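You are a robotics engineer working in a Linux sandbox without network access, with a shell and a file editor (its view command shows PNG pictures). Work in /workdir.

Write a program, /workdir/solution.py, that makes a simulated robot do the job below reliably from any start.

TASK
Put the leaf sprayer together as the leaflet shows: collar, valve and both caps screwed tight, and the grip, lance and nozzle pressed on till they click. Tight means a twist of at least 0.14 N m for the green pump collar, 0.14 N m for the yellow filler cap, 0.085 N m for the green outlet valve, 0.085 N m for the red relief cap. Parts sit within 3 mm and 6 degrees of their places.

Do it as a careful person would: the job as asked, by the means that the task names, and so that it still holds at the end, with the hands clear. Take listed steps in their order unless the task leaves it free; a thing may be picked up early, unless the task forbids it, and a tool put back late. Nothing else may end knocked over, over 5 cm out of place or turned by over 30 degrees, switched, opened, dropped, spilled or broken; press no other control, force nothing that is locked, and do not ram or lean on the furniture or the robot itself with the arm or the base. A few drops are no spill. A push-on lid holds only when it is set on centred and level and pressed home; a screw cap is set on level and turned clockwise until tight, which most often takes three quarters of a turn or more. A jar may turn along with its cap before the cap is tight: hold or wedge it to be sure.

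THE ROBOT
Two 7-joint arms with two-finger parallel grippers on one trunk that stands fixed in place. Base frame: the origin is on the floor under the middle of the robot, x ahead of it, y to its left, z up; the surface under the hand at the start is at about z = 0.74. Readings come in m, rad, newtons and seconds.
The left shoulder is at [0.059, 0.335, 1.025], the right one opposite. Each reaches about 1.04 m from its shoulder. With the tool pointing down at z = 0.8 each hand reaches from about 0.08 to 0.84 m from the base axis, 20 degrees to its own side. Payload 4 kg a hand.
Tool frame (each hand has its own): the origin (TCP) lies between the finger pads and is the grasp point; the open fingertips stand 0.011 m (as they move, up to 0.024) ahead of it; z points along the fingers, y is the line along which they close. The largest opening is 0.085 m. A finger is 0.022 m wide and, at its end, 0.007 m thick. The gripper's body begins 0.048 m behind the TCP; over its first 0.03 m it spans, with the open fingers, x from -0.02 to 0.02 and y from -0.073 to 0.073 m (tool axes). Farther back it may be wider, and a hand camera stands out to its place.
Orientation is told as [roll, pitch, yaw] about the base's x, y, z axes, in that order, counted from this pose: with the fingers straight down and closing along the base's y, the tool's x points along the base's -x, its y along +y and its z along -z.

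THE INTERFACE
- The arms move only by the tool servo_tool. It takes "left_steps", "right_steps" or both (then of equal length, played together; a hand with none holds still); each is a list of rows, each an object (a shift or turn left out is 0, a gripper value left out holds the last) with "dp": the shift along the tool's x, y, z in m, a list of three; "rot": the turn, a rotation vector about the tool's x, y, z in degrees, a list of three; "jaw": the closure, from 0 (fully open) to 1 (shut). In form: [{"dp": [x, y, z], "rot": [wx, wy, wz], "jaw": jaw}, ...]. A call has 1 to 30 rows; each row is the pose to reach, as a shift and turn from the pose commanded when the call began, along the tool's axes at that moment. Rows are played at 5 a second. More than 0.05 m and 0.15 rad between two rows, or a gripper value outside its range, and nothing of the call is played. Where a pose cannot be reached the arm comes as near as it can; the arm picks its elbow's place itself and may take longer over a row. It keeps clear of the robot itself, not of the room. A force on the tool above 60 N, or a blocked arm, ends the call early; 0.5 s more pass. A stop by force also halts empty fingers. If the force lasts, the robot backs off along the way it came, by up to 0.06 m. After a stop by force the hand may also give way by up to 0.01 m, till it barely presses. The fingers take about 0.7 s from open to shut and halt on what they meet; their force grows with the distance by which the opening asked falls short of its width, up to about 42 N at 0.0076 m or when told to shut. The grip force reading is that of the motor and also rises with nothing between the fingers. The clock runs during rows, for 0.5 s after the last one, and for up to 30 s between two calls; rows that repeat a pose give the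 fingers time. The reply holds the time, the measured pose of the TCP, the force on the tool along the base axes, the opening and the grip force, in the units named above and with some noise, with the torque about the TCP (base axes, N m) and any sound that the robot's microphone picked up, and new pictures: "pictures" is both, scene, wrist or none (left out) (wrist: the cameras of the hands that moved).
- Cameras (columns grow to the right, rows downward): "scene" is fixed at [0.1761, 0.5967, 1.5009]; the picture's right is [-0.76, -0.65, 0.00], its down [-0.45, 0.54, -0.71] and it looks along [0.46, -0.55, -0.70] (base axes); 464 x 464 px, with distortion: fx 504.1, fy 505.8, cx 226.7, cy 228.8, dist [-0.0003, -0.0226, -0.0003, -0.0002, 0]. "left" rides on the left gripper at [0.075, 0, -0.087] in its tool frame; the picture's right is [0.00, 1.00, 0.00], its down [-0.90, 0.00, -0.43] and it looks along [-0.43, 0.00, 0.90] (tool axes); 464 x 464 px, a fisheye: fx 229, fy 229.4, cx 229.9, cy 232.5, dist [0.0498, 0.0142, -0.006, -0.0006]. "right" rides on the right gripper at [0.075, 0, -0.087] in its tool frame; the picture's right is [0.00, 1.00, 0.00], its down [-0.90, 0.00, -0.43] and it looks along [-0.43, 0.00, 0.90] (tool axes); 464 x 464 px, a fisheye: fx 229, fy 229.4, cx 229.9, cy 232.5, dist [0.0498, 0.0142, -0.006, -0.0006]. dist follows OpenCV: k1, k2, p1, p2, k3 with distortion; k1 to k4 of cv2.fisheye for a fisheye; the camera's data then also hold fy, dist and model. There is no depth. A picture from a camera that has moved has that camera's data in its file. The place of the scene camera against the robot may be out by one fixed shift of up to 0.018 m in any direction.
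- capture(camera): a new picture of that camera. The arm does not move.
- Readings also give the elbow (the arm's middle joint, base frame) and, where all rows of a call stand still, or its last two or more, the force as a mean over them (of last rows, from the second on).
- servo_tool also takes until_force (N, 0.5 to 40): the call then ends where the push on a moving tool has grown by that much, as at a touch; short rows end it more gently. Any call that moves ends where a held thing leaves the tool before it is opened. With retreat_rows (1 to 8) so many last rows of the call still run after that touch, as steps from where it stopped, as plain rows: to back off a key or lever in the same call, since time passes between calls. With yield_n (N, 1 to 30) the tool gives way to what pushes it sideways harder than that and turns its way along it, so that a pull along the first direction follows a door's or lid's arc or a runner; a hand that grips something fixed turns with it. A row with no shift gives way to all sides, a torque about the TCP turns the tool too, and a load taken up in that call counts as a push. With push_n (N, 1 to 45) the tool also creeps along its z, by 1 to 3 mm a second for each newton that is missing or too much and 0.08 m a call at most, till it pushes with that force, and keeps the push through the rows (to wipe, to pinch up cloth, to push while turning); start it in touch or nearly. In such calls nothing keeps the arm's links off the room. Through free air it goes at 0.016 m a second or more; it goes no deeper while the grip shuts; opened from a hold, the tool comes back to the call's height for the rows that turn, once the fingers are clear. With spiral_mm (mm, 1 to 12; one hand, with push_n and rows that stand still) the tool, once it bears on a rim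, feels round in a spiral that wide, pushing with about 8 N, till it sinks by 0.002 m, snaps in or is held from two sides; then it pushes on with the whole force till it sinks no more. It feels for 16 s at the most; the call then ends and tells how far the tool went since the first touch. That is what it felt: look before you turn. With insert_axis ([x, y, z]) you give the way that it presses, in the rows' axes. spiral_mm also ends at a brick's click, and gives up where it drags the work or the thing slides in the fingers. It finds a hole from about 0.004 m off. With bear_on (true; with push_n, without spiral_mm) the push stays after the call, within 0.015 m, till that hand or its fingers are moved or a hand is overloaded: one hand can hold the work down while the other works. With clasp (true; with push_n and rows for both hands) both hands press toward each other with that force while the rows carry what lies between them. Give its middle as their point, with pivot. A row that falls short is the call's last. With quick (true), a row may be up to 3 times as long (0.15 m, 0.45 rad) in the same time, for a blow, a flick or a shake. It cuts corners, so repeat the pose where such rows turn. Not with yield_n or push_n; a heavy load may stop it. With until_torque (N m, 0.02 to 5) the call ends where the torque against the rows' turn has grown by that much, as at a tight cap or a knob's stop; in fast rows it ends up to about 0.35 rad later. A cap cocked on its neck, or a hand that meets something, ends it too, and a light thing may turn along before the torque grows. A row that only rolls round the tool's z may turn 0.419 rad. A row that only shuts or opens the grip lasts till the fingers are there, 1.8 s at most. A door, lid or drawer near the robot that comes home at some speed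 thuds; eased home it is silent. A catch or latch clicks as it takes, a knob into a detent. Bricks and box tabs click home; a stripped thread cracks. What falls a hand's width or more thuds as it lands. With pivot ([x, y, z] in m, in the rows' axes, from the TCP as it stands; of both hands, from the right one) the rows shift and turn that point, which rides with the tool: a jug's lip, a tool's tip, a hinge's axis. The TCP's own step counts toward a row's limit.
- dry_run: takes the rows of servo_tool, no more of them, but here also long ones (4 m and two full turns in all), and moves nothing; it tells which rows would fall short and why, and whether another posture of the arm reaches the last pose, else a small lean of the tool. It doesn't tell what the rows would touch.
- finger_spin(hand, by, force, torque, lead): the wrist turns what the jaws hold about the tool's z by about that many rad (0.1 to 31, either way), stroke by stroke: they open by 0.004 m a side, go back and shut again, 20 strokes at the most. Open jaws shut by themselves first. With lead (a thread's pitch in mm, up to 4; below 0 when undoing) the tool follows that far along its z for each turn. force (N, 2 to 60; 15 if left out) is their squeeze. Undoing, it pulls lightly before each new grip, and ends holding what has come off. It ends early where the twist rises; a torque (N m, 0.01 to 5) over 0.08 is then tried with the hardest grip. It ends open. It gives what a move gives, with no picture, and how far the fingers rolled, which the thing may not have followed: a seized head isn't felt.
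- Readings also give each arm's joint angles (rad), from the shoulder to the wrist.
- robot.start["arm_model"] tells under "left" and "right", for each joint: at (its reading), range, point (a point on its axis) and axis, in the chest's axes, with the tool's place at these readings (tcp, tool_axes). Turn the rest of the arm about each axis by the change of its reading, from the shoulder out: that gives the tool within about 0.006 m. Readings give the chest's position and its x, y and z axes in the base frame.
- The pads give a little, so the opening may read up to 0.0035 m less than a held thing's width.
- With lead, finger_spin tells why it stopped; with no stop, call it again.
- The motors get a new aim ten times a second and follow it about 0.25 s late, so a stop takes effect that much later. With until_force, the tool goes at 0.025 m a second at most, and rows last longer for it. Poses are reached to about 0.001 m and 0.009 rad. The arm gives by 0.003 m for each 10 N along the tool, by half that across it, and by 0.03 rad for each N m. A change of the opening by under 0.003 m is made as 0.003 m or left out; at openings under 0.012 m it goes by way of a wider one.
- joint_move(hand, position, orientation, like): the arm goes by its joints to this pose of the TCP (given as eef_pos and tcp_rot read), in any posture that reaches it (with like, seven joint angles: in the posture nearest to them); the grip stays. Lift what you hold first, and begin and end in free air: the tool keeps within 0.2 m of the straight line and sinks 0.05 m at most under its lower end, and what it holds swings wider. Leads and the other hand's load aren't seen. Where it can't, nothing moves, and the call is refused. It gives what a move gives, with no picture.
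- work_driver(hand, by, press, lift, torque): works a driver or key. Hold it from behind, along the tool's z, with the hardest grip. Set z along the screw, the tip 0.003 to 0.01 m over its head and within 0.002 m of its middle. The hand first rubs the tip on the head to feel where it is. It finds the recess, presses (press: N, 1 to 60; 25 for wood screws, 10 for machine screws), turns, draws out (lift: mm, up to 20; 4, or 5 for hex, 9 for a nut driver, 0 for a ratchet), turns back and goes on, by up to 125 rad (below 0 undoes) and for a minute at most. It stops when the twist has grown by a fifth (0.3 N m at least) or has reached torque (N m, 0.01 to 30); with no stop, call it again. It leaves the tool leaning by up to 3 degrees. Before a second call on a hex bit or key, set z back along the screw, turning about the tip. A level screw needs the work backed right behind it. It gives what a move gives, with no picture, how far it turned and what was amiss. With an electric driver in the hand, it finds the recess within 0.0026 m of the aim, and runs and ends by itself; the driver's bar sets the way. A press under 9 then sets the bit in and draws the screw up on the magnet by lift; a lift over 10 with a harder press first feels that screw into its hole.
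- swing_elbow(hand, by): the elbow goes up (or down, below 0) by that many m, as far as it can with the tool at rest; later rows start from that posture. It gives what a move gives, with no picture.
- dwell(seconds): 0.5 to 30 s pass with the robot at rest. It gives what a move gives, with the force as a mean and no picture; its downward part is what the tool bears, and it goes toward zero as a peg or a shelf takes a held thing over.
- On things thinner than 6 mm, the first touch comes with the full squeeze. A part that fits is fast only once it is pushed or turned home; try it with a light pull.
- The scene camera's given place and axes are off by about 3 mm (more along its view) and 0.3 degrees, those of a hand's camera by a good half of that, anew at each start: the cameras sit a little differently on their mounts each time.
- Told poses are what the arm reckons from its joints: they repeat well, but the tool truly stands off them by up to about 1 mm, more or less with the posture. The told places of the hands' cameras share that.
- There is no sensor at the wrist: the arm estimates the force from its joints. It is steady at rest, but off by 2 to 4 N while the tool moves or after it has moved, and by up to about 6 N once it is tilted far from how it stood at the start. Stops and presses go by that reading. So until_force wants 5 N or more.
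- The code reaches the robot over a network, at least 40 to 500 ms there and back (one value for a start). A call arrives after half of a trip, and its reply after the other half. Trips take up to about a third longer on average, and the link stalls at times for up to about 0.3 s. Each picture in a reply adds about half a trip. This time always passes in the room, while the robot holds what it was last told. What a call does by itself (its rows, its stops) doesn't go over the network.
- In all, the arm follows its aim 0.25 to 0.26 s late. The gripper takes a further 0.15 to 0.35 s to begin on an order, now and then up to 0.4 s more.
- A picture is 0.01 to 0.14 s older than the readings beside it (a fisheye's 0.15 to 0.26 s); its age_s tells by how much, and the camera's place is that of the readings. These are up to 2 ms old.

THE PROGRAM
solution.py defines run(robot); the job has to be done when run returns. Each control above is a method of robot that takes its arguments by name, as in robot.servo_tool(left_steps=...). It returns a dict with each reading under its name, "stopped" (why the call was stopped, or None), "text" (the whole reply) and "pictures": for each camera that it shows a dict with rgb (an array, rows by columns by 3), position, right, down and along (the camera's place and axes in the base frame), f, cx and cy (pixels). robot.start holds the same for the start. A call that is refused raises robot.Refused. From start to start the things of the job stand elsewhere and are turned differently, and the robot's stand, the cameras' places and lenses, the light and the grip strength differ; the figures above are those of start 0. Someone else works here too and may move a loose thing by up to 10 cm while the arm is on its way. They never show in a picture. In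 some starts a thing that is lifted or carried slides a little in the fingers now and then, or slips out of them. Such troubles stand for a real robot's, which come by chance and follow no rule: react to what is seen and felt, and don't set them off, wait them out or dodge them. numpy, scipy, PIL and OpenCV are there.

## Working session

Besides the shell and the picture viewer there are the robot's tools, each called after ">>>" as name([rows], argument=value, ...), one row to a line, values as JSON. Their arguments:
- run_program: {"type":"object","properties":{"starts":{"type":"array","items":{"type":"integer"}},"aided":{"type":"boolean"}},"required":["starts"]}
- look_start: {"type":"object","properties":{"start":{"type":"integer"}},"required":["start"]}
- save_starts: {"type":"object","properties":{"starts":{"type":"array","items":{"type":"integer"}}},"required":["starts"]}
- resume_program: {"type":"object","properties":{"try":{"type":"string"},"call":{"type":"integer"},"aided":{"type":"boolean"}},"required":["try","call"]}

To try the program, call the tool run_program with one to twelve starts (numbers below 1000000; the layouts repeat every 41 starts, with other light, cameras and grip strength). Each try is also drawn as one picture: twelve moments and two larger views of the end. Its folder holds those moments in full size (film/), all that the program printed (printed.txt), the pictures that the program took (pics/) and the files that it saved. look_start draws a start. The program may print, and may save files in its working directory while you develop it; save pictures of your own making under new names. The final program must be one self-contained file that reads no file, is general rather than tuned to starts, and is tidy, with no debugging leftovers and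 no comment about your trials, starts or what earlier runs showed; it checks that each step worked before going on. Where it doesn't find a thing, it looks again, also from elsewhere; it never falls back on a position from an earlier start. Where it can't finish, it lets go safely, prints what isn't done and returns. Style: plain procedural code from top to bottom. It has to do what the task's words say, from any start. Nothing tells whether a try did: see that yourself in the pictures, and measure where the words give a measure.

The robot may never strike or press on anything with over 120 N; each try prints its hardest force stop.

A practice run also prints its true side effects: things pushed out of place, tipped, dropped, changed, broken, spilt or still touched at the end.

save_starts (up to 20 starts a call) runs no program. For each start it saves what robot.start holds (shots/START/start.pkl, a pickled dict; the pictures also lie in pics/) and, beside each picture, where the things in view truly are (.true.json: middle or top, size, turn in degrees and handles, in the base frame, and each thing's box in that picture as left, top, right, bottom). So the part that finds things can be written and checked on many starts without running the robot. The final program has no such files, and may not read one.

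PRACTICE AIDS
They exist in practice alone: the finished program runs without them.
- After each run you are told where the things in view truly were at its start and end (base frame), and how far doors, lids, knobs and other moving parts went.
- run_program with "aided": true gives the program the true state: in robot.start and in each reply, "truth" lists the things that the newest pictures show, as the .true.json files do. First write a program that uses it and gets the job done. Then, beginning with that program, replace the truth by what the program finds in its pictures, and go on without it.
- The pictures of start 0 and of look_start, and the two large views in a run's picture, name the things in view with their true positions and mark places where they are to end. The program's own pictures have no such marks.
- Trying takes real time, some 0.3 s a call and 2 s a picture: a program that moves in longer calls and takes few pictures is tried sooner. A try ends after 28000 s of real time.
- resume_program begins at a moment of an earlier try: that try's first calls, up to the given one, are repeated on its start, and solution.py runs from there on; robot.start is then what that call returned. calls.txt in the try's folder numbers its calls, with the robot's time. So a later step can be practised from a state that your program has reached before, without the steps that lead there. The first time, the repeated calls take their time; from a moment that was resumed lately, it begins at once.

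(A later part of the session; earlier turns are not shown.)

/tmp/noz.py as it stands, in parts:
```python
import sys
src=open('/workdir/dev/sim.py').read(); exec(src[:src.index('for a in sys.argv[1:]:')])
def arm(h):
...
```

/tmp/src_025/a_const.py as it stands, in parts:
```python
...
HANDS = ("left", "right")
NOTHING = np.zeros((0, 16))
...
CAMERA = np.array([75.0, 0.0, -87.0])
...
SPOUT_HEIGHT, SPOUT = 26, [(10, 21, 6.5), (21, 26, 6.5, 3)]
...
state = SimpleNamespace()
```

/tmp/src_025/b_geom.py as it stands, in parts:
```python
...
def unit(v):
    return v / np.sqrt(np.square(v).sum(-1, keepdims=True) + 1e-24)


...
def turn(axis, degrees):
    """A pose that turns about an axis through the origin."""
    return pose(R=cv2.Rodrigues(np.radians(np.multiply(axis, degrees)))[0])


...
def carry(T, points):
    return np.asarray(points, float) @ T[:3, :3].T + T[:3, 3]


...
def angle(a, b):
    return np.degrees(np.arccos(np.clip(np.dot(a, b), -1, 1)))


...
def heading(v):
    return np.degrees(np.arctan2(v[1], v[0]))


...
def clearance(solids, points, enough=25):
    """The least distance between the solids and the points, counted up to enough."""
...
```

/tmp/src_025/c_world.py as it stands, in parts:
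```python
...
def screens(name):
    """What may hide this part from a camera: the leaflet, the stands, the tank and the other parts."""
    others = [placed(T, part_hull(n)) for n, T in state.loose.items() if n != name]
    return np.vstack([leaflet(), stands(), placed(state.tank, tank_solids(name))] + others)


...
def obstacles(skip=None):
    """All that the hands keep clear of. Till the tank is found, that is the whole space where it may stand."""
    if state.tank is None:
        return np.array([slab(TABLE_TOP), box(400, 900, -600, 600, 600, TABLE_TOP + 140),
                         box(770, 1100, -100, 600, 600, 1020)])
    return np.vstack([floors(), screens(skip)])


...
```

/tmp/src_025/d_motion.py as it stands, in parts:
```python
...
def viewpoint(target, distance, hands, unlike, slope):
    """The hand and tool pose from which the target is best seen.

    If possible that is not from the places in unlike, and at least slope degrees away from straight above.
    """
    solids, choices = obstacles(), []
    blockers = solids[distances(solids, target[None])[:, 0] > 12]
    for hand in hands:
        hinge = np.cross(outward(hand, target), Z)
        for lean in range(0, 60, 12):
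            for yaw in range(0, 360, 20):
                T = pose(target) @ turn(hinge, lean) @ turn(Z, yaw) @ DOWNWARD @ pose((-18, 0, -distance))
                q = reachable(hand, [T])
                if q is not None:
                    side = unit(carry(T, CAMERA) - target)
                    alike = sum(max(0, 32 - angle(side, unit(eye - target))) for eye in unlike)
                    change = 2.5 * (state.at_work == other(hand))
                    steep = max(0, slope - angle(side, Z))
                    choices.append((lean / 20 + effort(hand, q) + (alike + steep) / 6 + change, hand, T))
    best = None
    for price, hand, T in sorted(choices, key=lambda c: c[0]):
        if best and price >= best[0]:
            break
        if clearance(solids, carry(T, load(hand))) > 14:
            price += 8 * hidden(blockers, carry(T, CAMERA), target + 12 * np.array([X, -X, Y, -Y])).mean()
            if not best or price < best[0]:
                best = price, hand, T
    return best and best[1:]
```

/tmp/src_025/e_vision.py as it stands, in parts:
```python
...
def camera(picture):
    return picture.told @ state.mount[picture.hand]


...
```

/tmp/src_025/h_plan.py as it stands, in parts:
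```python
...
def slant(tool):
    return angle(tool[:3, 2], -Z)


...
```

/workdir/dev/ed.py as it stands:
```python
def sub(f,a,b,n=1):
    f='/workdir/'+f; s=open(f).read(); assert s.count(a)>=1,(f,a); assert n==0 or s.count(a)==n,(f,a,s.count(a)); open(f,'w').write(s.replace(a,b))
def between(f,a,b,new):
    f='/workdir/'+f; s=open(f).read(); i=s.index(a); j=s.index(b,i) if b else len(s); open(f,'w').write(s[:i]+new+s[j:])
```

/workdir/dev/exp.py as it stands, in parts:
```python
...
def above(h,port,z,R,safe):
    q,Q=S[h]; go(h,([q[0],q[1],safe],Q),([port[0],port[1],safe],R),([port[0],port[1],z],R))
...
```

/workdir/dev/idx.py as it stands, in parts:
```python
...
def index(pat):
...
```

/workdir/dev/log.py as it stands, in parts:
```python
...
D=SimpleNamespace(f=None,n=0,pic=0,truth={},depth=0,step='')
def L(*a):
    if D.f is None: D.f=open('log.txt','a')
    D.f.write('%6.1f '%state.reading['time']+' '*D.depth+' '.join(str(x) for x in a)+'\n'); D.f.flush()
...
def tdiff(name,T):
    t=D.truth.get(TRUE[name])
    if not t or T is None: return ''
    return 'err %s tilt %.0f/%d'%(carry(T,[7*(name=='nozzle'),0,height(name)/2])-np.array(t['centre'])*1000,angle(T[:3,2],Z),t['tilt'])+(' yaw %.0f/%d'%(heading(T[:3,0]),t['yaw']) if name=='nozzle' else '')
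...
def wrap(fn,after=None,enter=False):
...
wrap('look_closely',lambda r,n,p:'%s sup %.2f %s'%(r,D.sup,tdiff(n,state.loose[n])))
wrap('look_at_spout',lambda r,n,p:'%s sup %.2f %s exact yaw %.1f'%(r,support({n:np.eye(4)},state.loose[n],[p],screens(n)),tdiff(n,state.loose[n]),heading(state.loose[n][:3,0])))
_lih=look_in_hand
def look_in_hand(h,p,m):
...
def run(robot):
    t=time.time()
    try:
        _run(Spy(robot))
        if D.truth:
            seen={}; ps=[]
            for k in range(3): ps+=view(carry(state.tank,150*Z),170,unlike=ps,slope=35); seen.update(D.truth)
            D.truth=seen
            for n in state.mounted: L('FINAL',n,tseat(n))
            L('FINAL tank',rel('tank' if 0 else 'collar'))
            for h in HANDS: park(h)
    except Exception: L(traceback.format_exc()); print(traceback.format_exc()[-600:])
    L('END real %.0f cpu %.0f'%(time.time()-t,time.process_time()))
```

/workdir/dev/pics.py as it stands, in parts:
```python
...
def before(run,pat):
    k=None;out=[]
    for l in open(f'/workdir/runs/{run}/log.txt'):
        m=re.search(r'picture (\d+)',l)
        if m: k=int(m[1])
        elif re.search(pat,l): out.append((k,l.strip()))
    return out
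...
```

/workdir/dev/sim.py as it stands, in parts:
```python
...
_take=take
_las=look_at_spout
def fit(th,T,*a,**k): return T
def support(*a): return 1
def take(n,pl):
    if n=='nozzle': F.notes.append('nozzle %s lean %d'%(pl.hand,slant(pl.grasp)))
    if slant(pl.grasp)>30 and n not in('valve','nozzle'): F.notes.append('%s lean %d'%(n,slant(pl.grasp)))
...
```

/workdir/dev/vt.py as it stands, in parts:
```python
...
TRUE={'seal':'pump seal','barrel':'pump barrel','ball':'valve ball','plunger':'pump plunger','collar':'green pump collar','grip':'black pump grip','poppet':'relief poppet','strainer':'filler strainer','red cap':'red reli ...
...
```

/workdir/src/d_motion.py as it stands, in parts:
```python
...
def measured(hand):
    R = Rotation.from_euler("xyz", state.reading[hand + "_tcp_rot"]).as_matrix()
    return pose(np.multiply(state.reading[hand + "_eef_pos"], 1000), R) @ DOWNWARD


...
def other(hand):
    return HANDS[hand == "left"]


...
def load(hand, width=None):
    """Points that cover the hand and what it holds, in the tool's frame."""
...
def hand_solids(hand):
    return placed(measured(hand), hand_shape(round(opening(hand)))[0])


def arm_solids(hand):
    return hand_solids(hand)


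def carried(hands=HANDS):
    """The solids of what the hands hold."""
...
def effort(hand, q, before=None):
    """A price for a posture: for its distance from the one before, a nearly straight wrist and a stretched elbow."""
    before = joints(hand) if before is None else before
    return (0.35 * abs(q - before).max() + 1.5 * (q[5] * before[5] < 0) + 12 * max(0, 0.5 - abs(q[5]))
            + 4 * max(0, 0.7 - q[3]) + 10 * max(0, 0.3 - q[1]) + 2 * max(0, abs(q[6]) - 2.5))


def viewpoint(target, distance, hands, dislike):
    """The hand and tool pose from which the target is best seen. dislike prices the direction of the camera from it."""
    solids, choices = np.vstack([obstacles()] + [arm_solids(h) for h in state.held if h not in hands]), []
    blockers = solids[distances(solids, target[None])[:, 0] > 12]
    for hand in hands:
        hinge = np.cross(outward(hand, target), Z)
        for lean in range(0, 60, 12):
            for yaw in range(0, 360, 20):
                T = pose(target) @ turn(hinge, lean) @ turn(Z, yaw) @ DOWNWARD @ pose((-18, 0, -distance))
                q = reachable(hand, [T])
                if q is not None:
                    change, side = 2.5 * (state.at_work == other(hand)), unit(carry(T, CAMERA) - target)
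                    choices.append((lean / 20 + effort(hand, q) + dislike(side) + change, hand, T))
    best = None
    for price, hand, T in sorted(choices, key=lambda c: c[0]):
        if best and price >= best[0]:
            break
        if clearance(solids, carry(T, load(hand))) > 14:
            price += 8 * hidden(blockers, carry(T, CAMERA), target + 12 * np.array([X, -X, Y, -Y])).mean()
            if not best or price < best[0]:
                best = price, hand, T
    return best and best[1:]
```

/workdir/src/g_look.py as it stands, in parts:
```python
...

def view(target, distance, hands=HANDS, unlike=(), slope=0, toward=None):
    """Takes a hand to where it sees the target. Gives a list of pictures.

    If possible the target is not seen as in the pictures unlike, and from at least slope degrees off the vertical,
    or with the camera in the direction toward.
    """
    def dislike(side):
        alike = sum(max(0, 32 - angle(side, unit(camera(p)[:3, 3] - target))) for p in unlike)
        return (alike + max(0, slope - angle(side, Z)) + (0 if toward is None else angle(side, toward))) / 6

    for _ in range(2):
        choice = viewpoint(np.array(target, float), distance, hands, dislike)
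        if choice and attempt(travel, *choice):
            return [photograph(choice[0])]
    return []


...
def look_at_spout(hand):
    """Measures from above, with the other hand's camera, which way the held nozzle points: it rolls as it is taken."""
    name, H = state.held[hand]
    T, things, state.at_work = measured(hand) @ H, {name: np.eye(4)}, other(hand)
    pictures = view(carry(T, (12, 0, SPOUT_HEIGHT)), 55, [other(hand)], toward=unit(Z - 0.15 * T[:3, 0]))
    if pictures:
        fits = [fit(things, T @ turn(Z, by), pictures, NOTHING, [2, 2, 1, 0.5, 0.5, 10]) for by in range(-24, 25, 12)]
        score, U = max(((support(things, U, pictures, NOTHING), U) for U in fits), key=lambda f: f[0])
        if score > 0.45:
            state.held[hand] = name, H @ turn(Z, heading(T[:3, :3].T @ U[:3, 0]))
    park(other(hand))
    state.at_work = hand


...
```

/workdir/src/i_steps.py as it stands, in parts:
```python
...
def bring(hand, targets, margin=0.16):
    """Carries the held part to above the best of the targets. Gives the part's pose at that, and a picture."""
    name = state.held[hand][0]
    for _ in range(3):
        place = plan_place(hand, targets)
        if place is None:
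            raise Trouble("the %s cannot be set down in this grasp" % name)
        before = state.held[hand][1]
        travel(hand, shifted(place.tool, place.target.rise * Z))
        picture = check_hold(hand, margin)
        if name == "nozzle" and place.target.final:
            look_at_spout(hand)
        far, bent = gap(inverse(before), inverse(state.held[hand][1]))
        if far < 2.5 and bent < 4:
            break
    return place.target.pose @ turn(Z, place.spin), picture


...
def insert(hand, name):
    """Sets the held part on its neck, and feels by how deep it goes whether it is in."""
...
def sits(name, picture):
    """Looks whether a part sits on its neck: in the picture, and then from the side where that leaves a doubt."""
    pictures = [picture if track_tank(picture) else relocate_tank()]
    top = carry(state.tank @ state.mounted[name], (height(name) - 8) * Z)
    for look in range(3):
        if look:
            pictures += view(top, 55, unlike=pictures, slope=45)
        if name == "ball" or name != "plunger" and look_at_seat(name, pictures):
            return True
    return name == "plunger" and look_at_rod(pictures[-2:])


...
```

```bash
cd /workdir; python - <<'E'
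import glob,re
for f in sorted(glob.glob('runs/0[12][0-9]*/log.txt')):
    t=open(f).read()
    m=re.search(r'FINAL nozzle TRUE seat \[[^]]*\] tilt (\d+) relyaw (-?\d+)',t)
    if not m or f<'runs/017' or f>'runs/023': continue
    s=t[t.index('=== MOUNT nozzle'):]
    pm=re.findall(r'plan_move (\w+ slant \d+ lean \d+)',s); lc=re.findall(r'look_closely True sup (\S+) err \[[^]]*\] tilt (\S+) yaw (\S+)',s); lh=re.findall(r'look_in_hand sup (\S+).*?yaw (\S+) \| before.*?yaw (\S+)',s)
    print(f[5:16],m[1],'yaw',m[2],pm[-1],lc[-1:],lh[-1:])
E
```

```text
019_start0/ 0 yaw 1 right slant 8 lean 8 [('0.80', '0/0', '179/-90')] [('0.59', '162/-107', '162/-107')]
019_start10 1 yaw -1 right slant 34 lean 56 [('0.74', '90/90', '36/37')] [('0.60', '157/-115', '157/-115')]
019_start12 1 yaw -1 right slant 8 lean 8 [('0.84', '0/0', '-180/-90')] [('0.56', '162/-109', '161/-109')]
019_start18 1 yaw 1 right slant 18 lean 80 [('0.73', '90/90', '-94/-94')] [('0.59', '161/-108', '161/-108')]
019_start19 0 yaw 1 right slant 8 lean 8 [('0.85', '0/0', '180/-90')] [('0.67', '162/-107', '162/-107')]
019_start22 2 yaw -1 right slant 22 lean 68 [('0.74', '90/90', '116/116')] [('0.47', '162/-109', '162/-109')]
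019_start29 1 yaw 2 right slant 56 lean 34 [('0.77', '90/90', '4/4')] [('0.71', '163/-105', '163/-105')]
019_start33 1 yaw -5 right slant 10 lean 80 [('0.77', '90/90', '96/95')] [('0.48', '150/-120', '150/-120')]
019_start6/ 0 yaw 1 right slant 22 lean 68 [('0.78', '90/90', '78/78')] [('0.44', '163/-107', '163/-107')]
019_start7/ 1 yaw 1 right slant 22 lean 68 [('0.68', '90/90', '-80/-80')] [('0.46', '163/-107', '163/-107')]
020_start13 0 yaw 2 right slant 45 lean 45 [('0.64', '90/90', '-146/-146')] [('0.70', '161/-107', '161/-107')]
020_start17 0 yaw 0 right slant 0 lean 90 [('0.79', '90/90', '172/172')] [('0.51', '163/-107', '163/-107')]
020_start2/ 1 yaw -3 right slant 10 lean 80 [('0.68', '90/90', '155/155')] [('0.56', '166/-106', '166/-106')]
020_start20 1 yaw 0 right slant 45 lean 45 [('0.72', '90/90', '-40/-39')] [('0.60', '158/-112', '159/-112')]
020_start26 1 yaw 0 right slant 34 lean 56 [('0.83', '90/90', '29/29')] [('0.43', '162/-108', '162/-108')]
020_start3/ 4 yaw -1 right slant 45 lean 45 [('0.63', '90/90', '154/155')] [('0.79', '161/-109', '161/-109')]
020_start32 0 yaw 2 right slant 45 lean 45 [('0.70', '90/90', '-7/-8')] [('0.68', '166/-102', '166/-102')]
020_start34 2 yaw -2 right slant 0 lean 90 [('0.61', '90/90', '-85/-84')] [('0.43', '162/-111', '162/-111')]
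020_start36 1 yaw -1 right slant 15 lean 90 [('0.59', '90/90', '-91/-90')] [('0.53', '161/-110', '161/-110')]
020_start5/ 1 yaw 0 right slant 0 lean 90 [('0.82', '90/90', '156/157')] [('0.51', '161/-108', '161/-108')]
020_start8/ 1 yaw -1 right slant 19 lean 90 [('0.67', '109/107', '-50/-95')] [('0.50', '163/-109', '163/-109')]
021_start11 0 yaw 0 left slant 8 lean 8 [('0.80', '0/0', '-180/-90')] [('0.71', '161/-109', '161/-109')]
021_start14 1 yaw 4 right slant 15 lean 90 [('0.47', '90/90', '-101/-101')] [('0.46', '161/-105', '161/-105')]
021_start16 1 yaw 1 right slant 10 lean 80 [('0.72', '90/90', '-73/-72')] [('0.57', '164/-105', '164/-105')]
021_start23 0 yaw 1 right slant 0 lean 90 [('0.78', '90/90', '179/179')] [('0.45', '163/-107', '162/-107')]
021_start24 0 yaw -1 right slant 8 lean 8 [('0.83', '0/0', '180/-90')] [('0.65', '160/-110', '160/-110')]
021_start25 0 yaw 0 right slant 0 lean 90 [('0.73', '90/90', '89/89')] [('0.57', '165/-105', '165/-105')]
021_start27 0 yaw 0 right slant 0 lean 90 [('0.67', '90/90', '44/43')] [('0.48', '158/-111', '159/-111')]
021_start4/ 1 yaw 1 right slant 0 lean 90 [('0.61', '90/90', '-66/-65')] [('0.58', '165/-105', '165/-105')]
022_start14 1 yaw 0 right slant 10 lean 80 [('0.65', '90/90', '-46/-46')] [('0.41', '161/-110', '161/-110')]
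022_start21 1 yaw 2 right slant 15 lean 90 [('0.67', '90/90', '-41/-41')] [('0.53', '159/-109', '159/-109')]
022_start28 0 yaw 0 right slant 8 lean 8 [('0.77', '0/0', '180/-90')] [('0.58', '161/-108', '161/-108')]
022_start30 1 yaw 1 right slant 22 lean 68 [('0.69', '90/90', '-148/-148')] [('0.44', '163/-106', '163/-106')]
022_start31 1 yaw 0 right slant 45 lean 45 [('0.67', '90/90', '-142/-141')] [('0.73', '162/-107', '163/-107')]
022_start35 0 yaw 5 right slant 0 lean 90 [('0.67', '90/90', '158/158')] [('0.42', '159/-106', '159/-106')]
022_start37 1 yaw 0 right slant 10 lean 80 [('0.69', '90/90', '-89/-89')] [('0.56', '160/-111', '160/-111')]
022_start38 0 yaw 8 right slant 0 lean 90 [('0.84', '90/90', '-146/-146')] [('0.32', '161/-101', '161/-101')]
022_start39 1 yaw 2 right slant 0 lean 90 [('0.85', '90/90', '-142/-142')] [('0.53', '161/-106', '161/-106')]
022_start40 0 yaw 0 left slant 16 lean 16 [('0.83', '0/0', '-180/-90')] [('0.60', '160/-110', '160/-110')]
```

```bash
cd /workdir; python - <<'E'
import sys; sys.path.insert(0,'dev')
from ed import *
sub('src/d_motion.py','''def arm_solids(hand):
    return hand_solids(hand)


''','')
sub('src/d_motion.py','''    solids, choices = np.vstack([obstacles()] + [arm_solids(h) for h in state.held if h not in hands]), []
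''','''    solids, choices = obstacles(), []
    busy = np.vstack([NOTHING] + [hand_solids(hand) for hand in state.held if hand not in hands])
''')
sub('src/d_motion.py','''        if clearance(solids, carry(T, load(hand))) > 14:''','''        if clearance(solids, carry(T, load(hand))) > 14 and clearance(busy, carry(T, load(hand)), 30) > 28:''')
sub('src/g_look.py','(12, 0, SPOUT_HEIGHT)), 55,','(12, 0, SPOUT_HEIGHT)), 70,')
sub('dev/sim.py','''def fit(th,T,*a,**k): return T
''','''def fit(th,T,*a,**k): return [measured(h)@H for h,(n,H) in state.held.items()][0]@turn(Z,rng.normal()*2.5)
''')
sub('dev/log.py',"wrap('look_at_spout',lambda r,n,p:'%s sup %.2f %s exact yaw %.1f'%(r,support({n:np.eye(4)},state.loose[n],[p],screens(n)),tdiff(n,state.loose[n]),heading(state.loose[n][:3,0])))\n",
"""_las=look_at_spout
def look_at_spout(h):
    T=measured(h)@state.held[h][1]; k=D.pic; L('> look_at_spout'); _las(h); U=measured(h)@state.held[h][1]
    L('look_at_spout','pics',D.pic-k,'yaw before %.1f after %.1f'%(heading(T[:3,0]),heading(U[:3,0])),tdiff('nozzle',U))
""")
E
sed -n '/^def viewpoint/,$p' src/d_motion.py
export OMP_NUM_THREADS=1 OPENBLAS_NUM_THREADS=1; (python /tmp/noz.py $(seq 0 2 40) > /tmp/n0.txt 2>&1 &) ; python /tmp/noz.py $(seq 1 2 40) > /tmp/n1.txt 2>&1; sleep 15; cat /tmp/n0.txt /tmp/n1.txt | grep -v "^   \['" | cut -c1-150 | awk '/^==/{printf "%s%s ", (NR>1?"\n":""), $2; next}{gsub(/wrist \[[^]]*\]/,""); gsub(/  +/," "); printf "%s", $0}'; grep -h "HIT\|HEAD\|WHIRL\|nozzle LIMIT" /tmp/n0.txt /tmp/n1.txt
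```

```text
def viewpoint(target, distance, hands, dislike):
    """The hand and tool pose from which the target is best seen. dislike prices the direction of the camera from it."""
    solids, choices = obstacles(), []
    busy = np.vstack([NOTHING] + [hand_solids(hand) for hand in state.held if hand not in hands])
    blockers = solids[distances(solids, target[None])[:, 0] > 12]
    for hand in hands:
        hinge = np.cross(outward(hand, target), Z)
        for lean in range(0, 60, 12):
            for yaw in range(0, 360, 20):
                T = pose(target) @ turn(hinge, lean) @ turn(Z, yaw) @ DOWNWARD @ pose((-18, 0, -distance))
                q = reachable(hand, [T])
                if q is not None:
                    change, side = 2.5 * (state.at_work == other(hand)), unit(carry(T, CAMERA) - target)
                    choices.append((lean / 20 + effort(hand, q) + dislike(side) + change, hand, T))
    best = None
    for price, hand, T in sorted(choices, key=lambda c: c[0]):
        if best and price >= best[0]:
            break
        if clearance(solids, carry(T, load(hand))) > 14 and clearance(busy, carry(T, load(hand)), 30) > 28:
            price += 8 * hidden(blockers, carry(T, CAMERA), target + 12 * np.array([X, -X, Y, -Y])).mean()
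            if not best or price < best[0]:
                best = price, hand, T
    return best and best[1:]
0 
2  hold right slant 90 | look slant 24 side 4 spoutward 4 hands 59 arms 329 hid 0.0
4  hold right slant 80 | look slant 24 side 5 spoutward 5 hands 55 arms 317 hid 0.0
6  hold right slant 45 | look slant 36 side 20 spoutward 19 hands 30 arms 258 hid 0.0
8  hold right slant 90 | look slant 24 side 5 spoutward 5 hands 63 arms 341 hid 0.0
10  hold right slant 45 | look slant 36 side 20 spoutward 19 hands 30 arms 258 hid 0.0
12 
14  hold right slant 45 | look slant 36 side 16 spoutward 15 hands 28 arms 260 hid 0.0
16  hold right slant 68 | look slant 24 side 5 spoutward 4 hands 33 arms 280 hid 0.0
18  hold right slant 90 | look slant 24 side 5 spoutward 5 hands 62 arms 339 hid 0.0
20  hold right slant 90 | look slant 24 side 4 spoutward 4 hands 59 arms 329 hid 0.0
22  hold right slant 56 | look slant 24 side 5 spoutward 5 hands 32 arms 259 hid 0.0
24 
26  hold right slant 68 | look slant 24 side 4 spoutward 4 hands 45 arms 291 hid 0.0
28 
30  hold left slant 90 | look slant 24 side 6 spoutward -1 hands 69 arms 352 hid 0.0
32  hold right slant 45 | look slant 36 side 20 spoutward 19 hands 31 arms 259 hid 0.0
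34  hold right slant 68 | look slant 24 side 5 spoutward 5 hands 45 arms 291 hid 0.0
36  hold right slant 90 | look slant 24 side 4 spoutward 4 hands 59 arms 331 hid 0.0
38  hold right slant 45 | look slant 36 side 35 spoutward 31 hands 37 arms 252 hid 0.0
40 
1  hold right slant 80 | look slant 24 side 5 spoutward 5 hands 55 arms 317 hid 0.0
3  hold right slant 45 | look slant 36 side 35 spoutward 31 hands 37 arms 252 hid 0.0
5  hold right slant 45 | look slant 36 side 20 spoutward 20 hands 29 arms 256 hid 0.0
7  hold right slant 45 | look slant 36 side 34 spoutward 31 hands 37 arms 253 hid 0.0
9  hold right slant 45 | look slant 36 side 34 spoutward 31 hands 37 arms 254 hid 0.0 hold right slant 45 | look slant 36 side 34 spoutward 31 hands 31 arms 247 hid 0.0
11 
13 
15  hold right slant 68 | look slant 24 side 4 spoutward 4 hands 47 arms 295 hid 0.0
17  hold right slant 90 | look slant 24 side 5 spoutward 5 hands 61 arms 337 hid 0.0
19 
21  hold right slant 90 | look slant 24 side 5 spoutward 5 hands 56 arms 323 hid 0.0
23  hold right slant 68 | look slant 24 side 5 spoutward 4 hands 34 arms 282 hid 0.0
25  hold right slant 90 | look slant 24 side 5 spoutward 5 hands 62 arms 339 hid 0.0
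27  hold right slant 90 | look slant 24 side 5 spoutward 5 hands 61 arms 337 hid 0.0
29  hold left slant 90 | look slant 24 side 6 spoutward -1 hands 69 arms 352 hid 0.0
31  hold right slant 80 | look slant 24 side 4 spoutward 4 hands 56 arms 320 hid 0.0
33  hold right slant 45 | look slant 36 side 16 spoutward 15 hands 28 arms 260 hid 0.0
35  hold right slant 90 | look slant 24 side 4 spoutward 4 hands 63 arms 342 hid 0.0
37  hold right slant 45 | look slant 36 side 20 spoutward 19 hands 31 arms 259 hid 0.0
39  hold right slant 80 | look slant 24 side 4 spoutward 4 hands 56 arms 320 hid 0.0
```

```bash
cd /workdir; python - <<'E'
import sys; sys.path.insert(0,'dev')
from ed import *
between('src/g_look.py','def view(','        if choice and attempt','''def view(target, distance, hands=HANDS, unlike=(), slopes=(0, 180)):
    """Takes a hand to where it sees the target, if possible not as in the pictures unlike. Gives a list of pictures."""
    for _ in range(2):
        choice = viewpoint(np.array(target, float), distance, hands, [camera(p)[:3, 3] for p in unlike], slopes)
''')
sub('src/d_motion.py','''def viewpoint(target, distance, hands, dislike):
    """The hand and tool pose from which the target is best seen. dislike prices the direction of the camera from it."""
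''','''def viewpoint(target, distance, hands, unlike, slopes):
    """The hand and tool pose from which the target is best seen.

    If possible that is not from the places in unlike, and within the range of slopes away from straight above.
    """
''')
between('src/d_motion.py','                    change, side = 2.5','    best = None','''                    side = unit(carry(T, CAMERA) - target)
                    alike = sum(max(0, 32 - angle(side, unit(eye - target))) for eye in unlike)
                    change = 2.5 * (state.at_work == other(hand))
                    beside = abs(angle(side, Z) - np.clip(angle(side, Z), *slopes))
                    choices.append((lean / 20 + effort(hand, q) + (alike + beside) / 6 + change, hand, T))
''')
sub('src/g_look.py','toward=unit(Z - 0.15 * T[:3, 0]))','slopes=(0, 0))')
sub('src/g_look.py','''    """Measures from above, with the other hand's camera, which way the held nozzle points: it rolls as it is taken."""
''','''    """Measures from above, with the other hand's camera, which way the held nozzle points.

    A nozzle that is taken lying may roll between the fingers, and they hide its spout from their own camera.
    """
''')
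sub('src/i_steps.py','slope=45','slopes=(45, 180)')
sub('src/i_steps.py','if name == "nozzle" and place.target.final:','if name == "nozzle" and place.target.final and slant(place.tool) > 60:')
sub('dev/log.py','slope=35','slopes=(35,180)')
E
grep -n "slope=" -r src dev/*.py
export OMP_NUM_THREADS=1 OPENBLAS_NUM_THREADS=1; (python /tmp/noz.py $(seq 100 2 140) > /tmp/n0.txt 2>&1 &) ; python /tmp/noz.py $(seq 101 2 140) > /tmp/n1.txt 2>&1; sleep 15; cat /tmp/n0.txt /tmp/n1.txt | grep -v "^   \['" | cut -c1-150 | awk '/^==/{printf "%s%s ", (NR>1?"\n":""), $2; next}{gsub(/wrist \[[^]]*\]/,""); gsub(/  +/," "); printf "%s", $0}' | awk 'NF>1'; grep -h "HIT\|HEAD\|WHIRL\|nozzle LIMIT" /tmp/n0.txt /tmp/n1.txt
```

```text
102  hold right slant 80 | look slant 24 side 4 spoutward 4 hands 49 arms 307 hid 0.0
110  hold right slant 90 | look slant 24 side 5 spoutward 5 hands 62 arms 339 hid 0.0
120  hold right slant 68 | look slant 24 side 4 spoutward 4 hands 33 arms 279 hid 0.0
122  hold right slant 90 | look slant 24 side 5 spoutward 5 hands 61 arms 336 hid 0.0
130  hold left slant 90 | look slant 24 side 5 spoutward 4 hands 72 arms 354 hid 0.0
132  hold right slant 68 | look slant 24 side 4 spoutward 4 hands 46 arms 292 hid 0.0
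101  hold right slant 68 | look slant 24 side 5 spoutward 5 hands 45 arms 290 hid 0.0
105  hold right slant 90 | look slant 24 side 5 spoutward 5 hands 61 arms 337 hid 0.0
109  hold right slant 68 | look slant 24 side 5 spoutward 5 hands 43 arms 287 hid 0.0
115  hold right slant 80 | look slant 24 side 4 spoutward 4 hands 57 arms 322 hid 0.0
117  hold right slant 90 | look slant 24 side 5 spoutward 5 hands 61 arms 337 hid 0.0
121  hold right slant 90 | look slant 24 side 5 spoutward 5 hands 56 arms 323 hid 0.0
123  hold right slant 90 | look slant 24 side 5 spoutward 4 hands 60 arms 332 hid 0.0
127  hold right slant 68 | look slant 24 side 5 spoutward 5 hands 44 arms 288 hid 0.0
129  hold left slant 68 | look slant 24 side 5 spoutward 4 hands 61 arms 309 hid 0.0
131  hold right slant 68 | look slant 24 side 4 spoutward 4 hands 46 arms 292 hid 0.0
135  hold right slant 90 | look slant 24 side 4 spoutward 4 hands 62 arms 340 hid 0.0
139  hold right slant 90 | look slant 24 side 4 spoutward 4 hands 62 arms 340 hid 0.0
```

```bash
cd /workdir; ls runs | sed 's/_start/ /' | awk '{a[$1]=a[$1]" "$2}END{for(k in a)print k,a[k]}' | sort | tail -8; cat src/[a-z]_*.py dev/log.py > solution.py; python -c "import ast;ast.parse(open('solution.py').read())"; awk 'length>120{print FILENAME": "FNR}' src/*.py; rm -rf /tmp/src_026; cp -r src /tmp/src_026
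```

```text
018  0 1 12 15 2 22 3 4 5 7 8 9
019  0 1 10 12 18 19 22 29 33 6 7 9
020  13 15 17 2 20 26 3 32 34 36 5 8
021  11 14 16 21 23 24 25 27 28 4
022  14 21 28 30 31 35 37 38 39 40
023  35 38 42 43 46 47 49 50 53 54
024  35 38
025  44 45 46 47 48 51 52 54 64 67
```

>>> run_program(starts=[76,79,74,55,84,80,62,75,71,70], aided=true)

```text
start 76: the program ran to its end; ended at 1105 s after 515 calls; force stops 0; side effects: none; picture: runs/026_start76/film.png
truly, at the start (base frame, m): pump seal middle [0.553, -0.062, 0.753], turned -77.0 degrees; pump barrel middle [0.778, 0.069, 0.797], turned -50.0 degrees; valve ball middle [0.538, 0.198, 0.758], turned -166.0 degrees; pump plunger middle [0.72, 0.16, 0.803], turned -90.0 degrees; filler strainer middle [0.867, -0.39, 0.762], turned -60.0 degrees; dip tube middle [0.76, -0.45, 0.802], turned -90.0 degrees; nozzle filter middle [0.514, -0.269, 0.758], turned -109.0 degrees; relief poppet middle [0.571, 0.272, 0.763], turned 134.0 degrees; green pump collar middle [0.664, 0.221, 0.765], turned -107.0 degrees; black pump grip middle [0.748, 0.321, 0.755], turned 40.0 degrees; yellow filler cap middle [0.687, -0.415, 0.762], turned 127.0 degrees; green outlet valve middle [0.56, -0.209, 0.762], turned 7.0 degrees; brass lance middle [0.73, 0.24, 0.793], turned -90.0 degrees; orange nozzle middle [0.66, -0.285, 0.759], turned 158.0 degrees; red relief cap middle [0.397, -0.299, 0.754], turned 102.0 degrees; sprayer tank middle [0.66, -0.125, 0.81], turned -90.0 degrees
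truly, at the end (base frame, m): pump plunger middle [0.671, -0.055, 0.861], turned -139.0 degrees; green pump collar middle [0.671, -0.054, 0.87], turned 152.0 degrees; black pump grip middle [0.671, -0.055, 0.918], turned 9.0 degrees; yellow filler cap middle [0.638, -0.168, 0.863], turned 156.0 degrees; green outlet valve middle [0.687, -0.119, 0.878], turned -129.0 degrees; brass lance middle [0.689, -0.12, 0.94], turned -69.0 degrees; orange nozzle middle [0.683, -0.118, 0.991], turned -107.0 degrees; red relief cap middle [0.62, -0.1, 0.863], turned 136.0 degrees; muslin middle [0.596, -0.694, 0.757], its own corners [[0.703, -0.63, 0.741], [0.662, -0.735, 0.741], [0.623, -0.835, 0.761], [0.449, -0.622, 0.741]], 38% lying open
Trouble: the red cap is not where it was
The sprayer is put together.

start 79: the program ran to its end; ended at 906 s after 514 calls; force stops 0; side effects: none; picture: runs/026_start79/film.png
truly, at the start (base frame, m): pump seal middle [0.551, 0.092, 0.753], turned -107.0 degrees; pump barrel middle [0.674, 0.359, 0.797], turned -159.0 degrees; valve ball middle [0.55, 0.353, 0.758], turned -52.0 degrees; pump plunger middle [0.72, 0.26, 0.803], turned -90.0 degrees; filler strainer middle [0.709, -0.271, 0.775], turned -15.0 degrees; dip tube middle [0.76, -0.35, 0.802], turned -90.0 degrees; nozzle filter middle [0.512, -0.321, 0.758], turned -54.0 degrees; relief poppet middle [0.493, 0.3, 0.754], turned -79.0 degrees; green pump collar middle [0.635, 0.25, 0.765], turned -90.0 degrees; black pump grip middle [0.792, 0.059, 0.763], turned -3.0 degrees; yellow filler cap middle [0.676, -0.378, 0.762], turned 113.0 degrees; green outlet valve middle [0.463, -0.187, 0.753], turned -38.0 degrees; brass lance middle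 [0.73, 0.34, 0.793], turned -90.0 degrees; orange nozzle middle [0.607, -0.236, 0.759], turned -145.0 degrees; red relief cap middle [0.593, -0.323, 0.763], turned -156.0 degrees; sprayer tank middle [0.66, -0.025, 0.81], turned -90.0 degrees
truly, at the end (base frame, m): green pump collar middle [0.681, 0.061, 0.87], turned -106.0 degrees; black pump grip middle [0.679, 0.061, 0.918], turned -5.0 degrees; yellow filler cap middle [0.645, -0.052, 0.863], turned 159.0 degrees; green outlet valve middle [0.695, -0.005, 0.878], turned -108.0 degrees; brass lance middle [0.697, -0.005, 0.94], turned -114.0 degrees; orange nozzle middle [0.691, -0.003, 0.991], turned -107.0 degrees; red relief cap middle [0.629, 0.016, 0.863], turned -158.0 degrees; muslin middle [0.597, -0.593, 0.757], its own corners [[0.703, -0.529, 0.741], [0.662, -0.635, 0.741], [0.624, -0.735, 0.761], [0.45, -0.522, 0.741]], 38% lying open
The sprayer is put together.

start 74: the program ran to its end; ended at 905 s after 474 calls; force stops 0; side effects: none; picture: runs/026_start74/film.png
truly, at the start (base frame, m): pump seal middle [0.558, -0.195, 0.753], turned 62.0 degrees; pump barrel middle [0.685, 0.291, 0.788], turned 129.0 degrees; valve ball middle [0.551, 0.126, 0.758], turned -171.0 degrees; pump plunger middle [0.72, 0.11, 0.803], turned -90.0 degrees; filler strainer middle [0.833, -0.407, 0.766], turned -92.0 degrees; dip tube middle [0.76, -0.5, 0.802], turned -90.0 degrees; nozzle filter middle [0.569, -0.508, 0.758], turned 95.0 degrees; relief poppet middle [0.576, 0.224, 0.763], turned -1.0 degrees; green pump collar middle [0.635, 0.1, 0.765], turned -90.0 degrees; black pump grip middle [0.778, 0.191, 0.763], turned -120.0 degrees; yellow filler cap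 middle [0.671, -0.596, 0.754], turned -127.0 degrees; green outlet valve middle [0.454, -0.289, 0.753], turned -171.0 degrees; brass lance middle [0.73, 0.19, 0.793], turned -90.0 degrees; orange nozzle middle [0.643, -0.435, 0.759], turned 96.0 degrees; red relief cap middle [0.571, -0.593, 0.755], turned -18.0 degrees; sprayer tank middle [0.66, -0.175, 0.81], turned -90.0 degrees
truly, at the end (base frame, m): green pump collar middle [0.676, -0.09, 0.87], turned -112.0 degrees; black pump grip middle [0.678, -0.089, 0.918], turned -156.0 degrees; yellow filler cap middle [0.64, -0.202, 0.863], turned -96.0 degrees; green outlet valve middle [0.69, -0.155, 0.878], turned -107.0 degrees; brass lance middle [0.693, -0.156, 0.94], turned -96.0 degrees; orange nozzle middle [0.686, -0.154, 0.991], turned -108.0 degrees; red relief cap middle [0.624, -0.134, 0.863], turned 129.0 degrees; muslin middle [0.596, -0.743, 0.756], its own corners [[0.703, -0.679, 0.741], [0.662, -0.785, 0.741], [0.624, -0.885, 0.761], [0.446, -0.67, 0.741]], 38% lying open
The sprayer is put together.

start 55: the program ran to its end; ended at 953 s after 487 calls; force stops 0; side effects: none; picture: runs/026_start55/film.png
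truly, at the start (base frame, m): pump seal middle [0.442, 0.008, 0.749], turned 27.0 degrees; pump barrel middle [0.716, 0.159, 0.797], turned 176.0 degrees; valve ball middle [0.475, 0.204, 0.758], turned -34.0 degrees; pump plunger middle [0.67, 0.16, 0.803], turned -90.0 degrees; filler strainer middle [0.86, -0.398, 0.766], turned -140.0 degrees; dip tube middle [0.71, -0.45, 0.802], turned -90.0 degrees; nozzle filter middle [0.528, -0.344, 0.758], turned -23.0 degrees; relief poppet middle [0.519, 0.236, 0.763], turned 28.0 degrees; green pump collar middle [0.662, 0.351, 0.757], turned 19.0 degrees; black pump grip middle [0.613, 0.137, 0.763], turned -177.0 degrees; yellow filler cap middle [0.624, -0.547, 0.754], turned 112.0 degrees; green outlet valve middle [0.493, -0.481, 0.762], turned 25.0 degrees; brass lance middle [0.68, 0.24, 0.793], turned -90.0 degrees; orange nozzle middle [0.625, -0.32, 0.759], turned -46.0 degrees; red relief cap middle [0.53, -0.549, 0.754], turned 117.0 degrees; sprayer tank middle [0.61, -0.125, 0.81], turned -90.0 degrees
truly, at the end (base frame, m): pump plunger middle [0.627, -0.044, 0.861], turned 116.0 degrees; green pump collar middle [0.626, -0.044, 0.87], turned -34.0 degrees; black pump grip middle [0.628, -0.043, 0.918], turned 111.0 degrees; yellow filler cap middle [0.595, -0.157, 0.863], turned 128.0 degrees; green outlet valve middle [0.644, -0.108, 0.878], turned -121.0 degrees; brass lance middle [0.646, -0.109, 0.94], turned -69.0 degrees; orange nozzle middle [0.639, -0.107, 0.991], turned -105.0 degrees; red relief cap middle [0.576, -0.09, 0.863], turned 148.0 degrees; muslin middle [0.547, -0.693, 0.757], its own corners [[0.653, -0.629, 0.741], [0.612, -0.735, 0.741], [0.574, -0.835, 0.761], [0.4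, -0.622, 0.741]], 38% lying open
The sprayer is put together.

start 84: the program ran to its end; ended at 927 s after 532 calls; force stops 0; side effects: none; picture: runs/026_start84/film.png
truly, at the start (base frame, m): pump seal middle [0.443, 0.003, 0.744], turned 103.0 degrees; pump barrel middle [0.667, 0.485, 0.788], turned 115.0 degrees; valve ball middle [0.467, 0.293, 0.749], turned -147.0 degrees; pump plunger middle [0.72, 0.31, 0.803], turned -90.0 degrees; filler strainer middle [0.805, 0.005, 0.775], turned -177.0 degrees; dip tube middle [0.76, -0.3, 0.802], turned -90.0 degrees; nozzle filter middle [0.439, -0.08, 0.749], turned -57.0 degrees; relief poppet middle [0.515, 0.42, 0.763], turned 23.0 degrees; green pump collar middle [0.63, 0.279, 0.765], turned 20.0 degrees; black pump grip middle [0.668, 0.185, 0.763], turned 6.0 degrees; yellow filler cap middle [0.683, -0.337, 0.762], turned -58.0 degrees; green outlet valve middle [0.489, -0.176, 0.757], turned -148.0 degrees; brass lance middle [0.73, 0.39, 0.793], turned -90.0 degrees; orange nozzle middle [0.644, -0.159, 0.759], turned 155.0 degrees; red relief cap middle [0.513, -0.28, 0.763], turned -96.0 degrees; sprayer tank middle [0.66, 0.025, 0.81], turned -90.0 degrees
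truly, at the end (base frame, m): pump plunger middle [0.679, 0.105, 0.861], turned -139.0 degrees; green pump collar middle [0.679, 0.104, 0.87], turned -59.0 degrees; black pump grip middle [0.678, 0.105, 0.918], turned -22.0 degrees; yellow filler cap middle [0.635, -0.006, 0.863], turned -49.0 degrees; green outlet valve middle [0.688, 0.038, 0.878], turned -118.0 degrees; brass lance middle [0.691, 0.037, 0.94], turned -153.0 degrees; orange nozzle middle [0.684, 0.039, 0.991], turned -112.0 degrees; red relief cap middle [0.624, 0.064, 0.863], turned -45.0 degrees; muslin middle [0.597, -0.543, 0.757], its own corners [[0.703, -0.479, 0.741], [0.662, -0.585, 0.741], [0.624, -0.685, 0.761], [0.45, -0.472, 0.741]], 38% lying open
The sprayer is put together.

start 80: the program ran to its end; ended at 961 s after 498 calls; force stops 0; side effects: none; picture: runs/026_start80/film.png
truly, at the start (base frame, m): pump seal middle [0.422, -0.134, 0.744], turned -51.0 degrees; pump barrel middle [0.631, 0.157, 0.797], turned 71.0 degrees; valve ball middle [0.556, 0.319, 0.749], turned -63.0 degrees; pump plunger middle [0.72, 0.16, 0.803], turned -90.0 degrees; filler strainer middle [0.862, -0.471, 0.763], turned -85.0 degrees; dip tube middle [0.76, -0.45, 0.802], turned -90.0 degrees; nozzle filter middle [0.598, -0.3, 0.758], turned -164.0 degrees; relief poppet middle [0.522, 0.271, 0.763], turned -58.0 degrees; green pump collar middle [0.635, 0.319, 0.762], turned -163.0 degrees; black pump grip middle [0.787, 0.29, 0.763], turned -16.0 degrees; yellow filler cap middle [0.68, -0.4, 0.762], turned -90.0 degrees; green outlet valve middle [0.487, -0.439, 0.756], turned 119.0 degrees; brass lance middle [0.73, 0.24, 0.793], turned -90.0 degrees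; orange nozzle middle [0.651, -0.296, 0.759], turned -142.0 degrees; red relief cap middle [0.513, -0.544, 0.754], turned 141.0 degrees; sprayer tank middle [0.66, -0.125, 0.81], turned -90.0 degrees
truly, at the end (base frame, m): green pump collar middle [0.68, -0.048, 0.87], turned 98.0 degrees; black pump grip middle [0.679, -0.049, 0.918], turned -52.0 degrees; yellow filler cap middle [0.641, -0.16, 0.863], turned -78.0 degrees; green outlet valve middle [0.693, -0.113, 0.878], turned -137.0 degrees; brass lance middle [0.695, -0.115, 0.94], turned -73.0 degrees; orange nozzle middle [0.688, -0.113, 0.991], turned -109.0 degrees; red relief cap middle [0.627, -0.091, 0.863], turned -164.0 degrees; muslin middle [0.597, -0.693, 0.757], its own corners [[0.703, -0.629, 0.741], [0.662, -0.735, 0.741], [0.624, -0.835, 0.761], [0.45, -0.622, 0.741]], 38% lying open
The sprayer is put together.

start 62: the program ran to its end; ended at 912 s after 517 calls; force stops 0; side effects: none; picture: runs/026_start62/film.png
truly, at the start (base frame, m): pump seal middle [0.515, 0.066, 0.753], turned -107.0 degrees; pump barrel middle [0.776, -0.03, 0.797], turned 111.0 degrees; valve ball middle [0.569, 0.166, 0.758], turned -109.0 degrees; pump plunger middle [0.72, 0.21, 0.803], turned -90.0 degrees; filler strainer middle [0.761, -0.491, 0.766], turned -142.0 degrees; dip tube middle [0.76, -0.4, 0.802], turned -90.0 degrees; nozzle filter middle [0.486, -0.219, 0.749], turned 32.0 degrees; relief poppet middle [0.437, 0.148, 0.754], turned -154.0 degrees; green pump collar middle [0.62, 0.378, 0.757], turned 74.0 degrees; black pump grip middle [0.627, 0.086, 0.763], turned 93.0 degrees; yellow filler cap middle [0.609, -0.346, 0.762], turned -135.0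 degrees; green outlet valve middle [0.535, -0.439, 0.762], turned 20.0 degrees; brass lance middle [0.73, 0.29, 0.793], turned -90.0 degrees; orange nozzle middle [0.667, -0.466, 0.752], turned -124.0 degrees; red relief cap middle [0.555, -0.172, 0.763], turned 145.0 degrees; sprayer tank middle [0.66, -0.075, 0.81], turned -90.0 degrees
truly, at the end (base frame, m): green pump collar middle [0.673, 0.002, 0.87], turned -34.0 degrees; black pump grip middle [0.673, 0.001, 0.918], turned 122.0 degrees; yellow filler cap middle [0.635, -0.11, 0.863], turned -108.0 degrees; green outlet valve middle [0.686, -0.064, 0.878], turned -112.0 degrees; brass lance middle [0.688, -0.065, 0.94], turned -100.0 degrees; orange nozzle middle [0.682, -0.062, 0.991], turned -109.0 degrees; red relief cap middle [0.62, -0.041, 0.863], turned 111.0 degrees; muslin middle [0.597, -0.643, 0.757], its own corners [[0.703, -0.579, 0.741], [0.662, -0.685, 0.741], [0.624, -0.785, 0.761], [0.45, -0.572, 0.741]], 38% lying open
Trouble: no free way for the left hand
The sprayer is put together.

start 75: the program ran to its end; ended at 995 s after 511 calls; force stops 0; side effects: none; picture: runs/026_start75/film.png
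truly, at the start (base frame, m): pump seal middle [0.447, 0.069, 0.75], turned -122.0 degrees; pump barrel middle [0.679, 0.406, 0.758], turned 56.0 degrees; valve ball middle [0.497, 0.313, 0.758], turned -165.0 degrees; pump plunger middle [0.67, 0.21, 0.803], turned -90.0 degrees; filler strainer middle [0.832, -0.142, 0.766], turned 133.0 degrees; dip tube middle [0.71, -0.4, 0.802], turned -90.0 degrees; nozzle filter middle [0.437, -0.319, 0.749], turned -44.0 degrees; relief poppet middle [0.417, 0.206, 0.754], turned -119.0 degrees; green pump collar middle [0.632, 0.372, 0.761], turned -54.0 degrees; black pump grip middle [0.571, 0.251, 0.763], turned 52.0 degrees; yellow filler cap middle [0.625, -0.498, 0.754], turned 109.0 degrees; green outlet valve middle [0.479, -0.365, 0.762], turned -139.0 degrees; brass lance middle [0.68, 0.29, 0.793], turned -90.0 degrees; orange nozzle middle [0.567, -0.318, 0.759], turned -84.0 degrees; red relief cap middle [0.509, -0.233, 0.763], turned 98.0 degrees; sprayer tank middle [0.61, -0.075, 0.81], turned -90.0 degrees
truly, at the end (base frame, m): pump plunger middle [0.625, 0.007, 0.861], turned -164.0 degrees; green pump collar middle [0.625, 0.007, 0.87], turned -103.0 degrees; black pump grip middle [0.626, 0.006, 0.918], turned 43.0 degrees; yellow filler cap middle [0.583, -0.103, 0.863], turned 132.0 degrees; green outlet valve middle [0.638, -0.058, 0.878], turned 175.0 degrees; brass lance middle [0.638, -0.06, 0.94], turned -127.0 degrees; orange nozzle middle [0.632, -0.058, 0.991], turned -111.0 degrees; red relief cap middle [0.571, -0.034, 0.863], turned 105.0 degrees; muslin middle [0.547, -0.643, 0.757], its own corners [[0.653, -0.579, 0.741], [0.612, -0.685, 0.741], [0.574, -0.785, 0.761], [0.4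, -0.572, 0.741]], 38% lying open
Trouble: the left hand was stopped on its way
Trouble: the filter is not where it was
Trouble: the nozzle lies otherwise than it seemed
The sprayer is put together.

start 71: the program ran to its end; ended at 1032 s after 492 calls; force stops 0; side effects: none; picture: runs/026_start71/film.png
truly, at the start (base frame, m): pump seal middle [0.479, 0.09, 0.753], turned 133.0 degrees; pump barrel middle [0.737, 0.19, 0.797], turned 168.0 degrees; valve ball middle [0.508, 0.265, 0.758], turned -52.0 degrees; pump plunger middle [0.67, 0.31, 0.803], turned -90.0 degrees; filler strainer middle [0.781, -0.181, 0.766], turned -86.0 degrees; dip tube middle [0.71, -0.3, 0.802], turned -90.0 degrees; nozzle filter middle [0.492, -0.281, 0.758], turned -87.0 degrees; relief poppet middle [0.436, 0.299, 0.754], turned 114.0 degrees; green pump collar middle [0.705, 0.477, 0.757], turned 172.0 degrees; black pump grip middle [0.6, 0.407, 0.763], turned 169.0 degrees; yellow filler cap middle [0.612, -0.399, 0.754], turned -23.0 degrees; green outlet valve middle [0.444, -0.205, 0.754], turned -96.0 degrees; brass lance middle [0.68, 0.39, 0.793], turned -90.0 degrees; orange nozzle middle [0.566, -0.192, 0.759], turned -147.0 degrees; red relief cap middle [0.414, -0.065, 0.754], turned -10.0 degrees; sprayer tank middle [0.61, 0.025, 0.81], turned -90.0 degrees
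truly, at the end (base frame, m): green pump collar middle [0.626, 0.104, 0.87], turned 128.0 degrees; black pump grip middle [0.626, 0.105, 0.918], turned 111.0 degrees; yellow filler cap middle [0.586, -0.007, 0.863], turned -12.0 degrees; green outlet valve middle [0.638, 0.038, 0.878], turned -97.0 degrees; brass lance middle [0.64, 0.037, 0.94], turned -88.0 degrees; orange nozzle middle [0.634, 0.04, 0.991], turned -110.0 degrees; red relief cap middle [0.572, 0.062, 0.863], turned 1.0 degrees; muslin middle [0.547, -0.543, 0.757], its own corners [[0.653, -0.479, 0.741], [0.612, -0.585, 0.741], [0.574, -0.685, 0.761], [0.4, -0.472, 0.741]], 38% lying open
Trouble: the valve has slipped
The sprayer is put together.

start 70: the program ran to its end; ended at 1177 s after 544 calls; force stops 0; side effects: none; picture: runs/026_start70/film.png
truly, at the start (base frame, m): pump seal middle [0.436, 0.216, 0.744], turned -180.0 degrees; pump barrel middle [0.722, 0.499, 0.757], turned -13.0 degrees; valve ball middle [0.411, 0.324, 0.749], turned 159.0 degrees; pump plunger middle [0.67, 0.31, 0.803], turned -90.0 degrees; filler strainer middle [0.819, -0.151, 0.762], turned -58.0 degrees; dip tube middle [0.71, -0.3, 0.802], turned -90.0 degrees; nozzle filter middle [0.478, -0.348, 0.758], turned -8.0 degrees; relief poppet middle [0.515, 0.368, 0.763], turned 64.0 degrees; green pump collar middle [0.713, 0.2, 0.765], turned -5.0 degrees; black pump grip middle [0.595, 0.212, 0.763], turned -9.0 degrees; yellow filler cap middle [0.714, -0.398, 0.754], turned -63.0 degrees; green outlet valve middle [0.44, -0.07, 0.757], turned -111.0 degrees; brass lance middle [0.68, 0.39, 0.793], turned -90.0 degrees; orange nozzle middle [0.59, -0.194, 0.759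], turned 5.0 degrees; red relief cap middle [0.447, -0.26, 0.759], turned 152.0 degrees; sprayer tank middle [0.61, 0.025, 0.81], turned -90.0 degrees
truly, at the end (base frame, m): green pump collar middle [0.627, 0.102, 0.87], turned -34.0 degrees; black pump grip middle [0.627, 0.103, 0.918], turned -78.0 degrees; yellow filler cap middle [0.594, -0.011, 0.863], turned -69.0 degrees; green outlet valve middle [0.645, 0.039, 0.878], turned -169.0 degrees; brass lance middle [0.645, 0.036, 0.94], turned -160.0 degrees; orange nozzle middle [0.638, 0.039, 0.991], turned -107.0 degrees; red relief cap middle [0.576, 0.057, 0.863], turned -177.0 degrees; muslin middle [0.546, -0.544, 0.757], its own corners [[0.653, -0.48, 0.741], [0.612, -0.585, 0.741], [0.573, -0.685, 0.761], [0.399, -0.472, 0.741]], 38% lying open
Trouble: the right hand was stopped on its way
Trouble: the nozzle lies otherwise than it seemed
The sprayer is put together.
```

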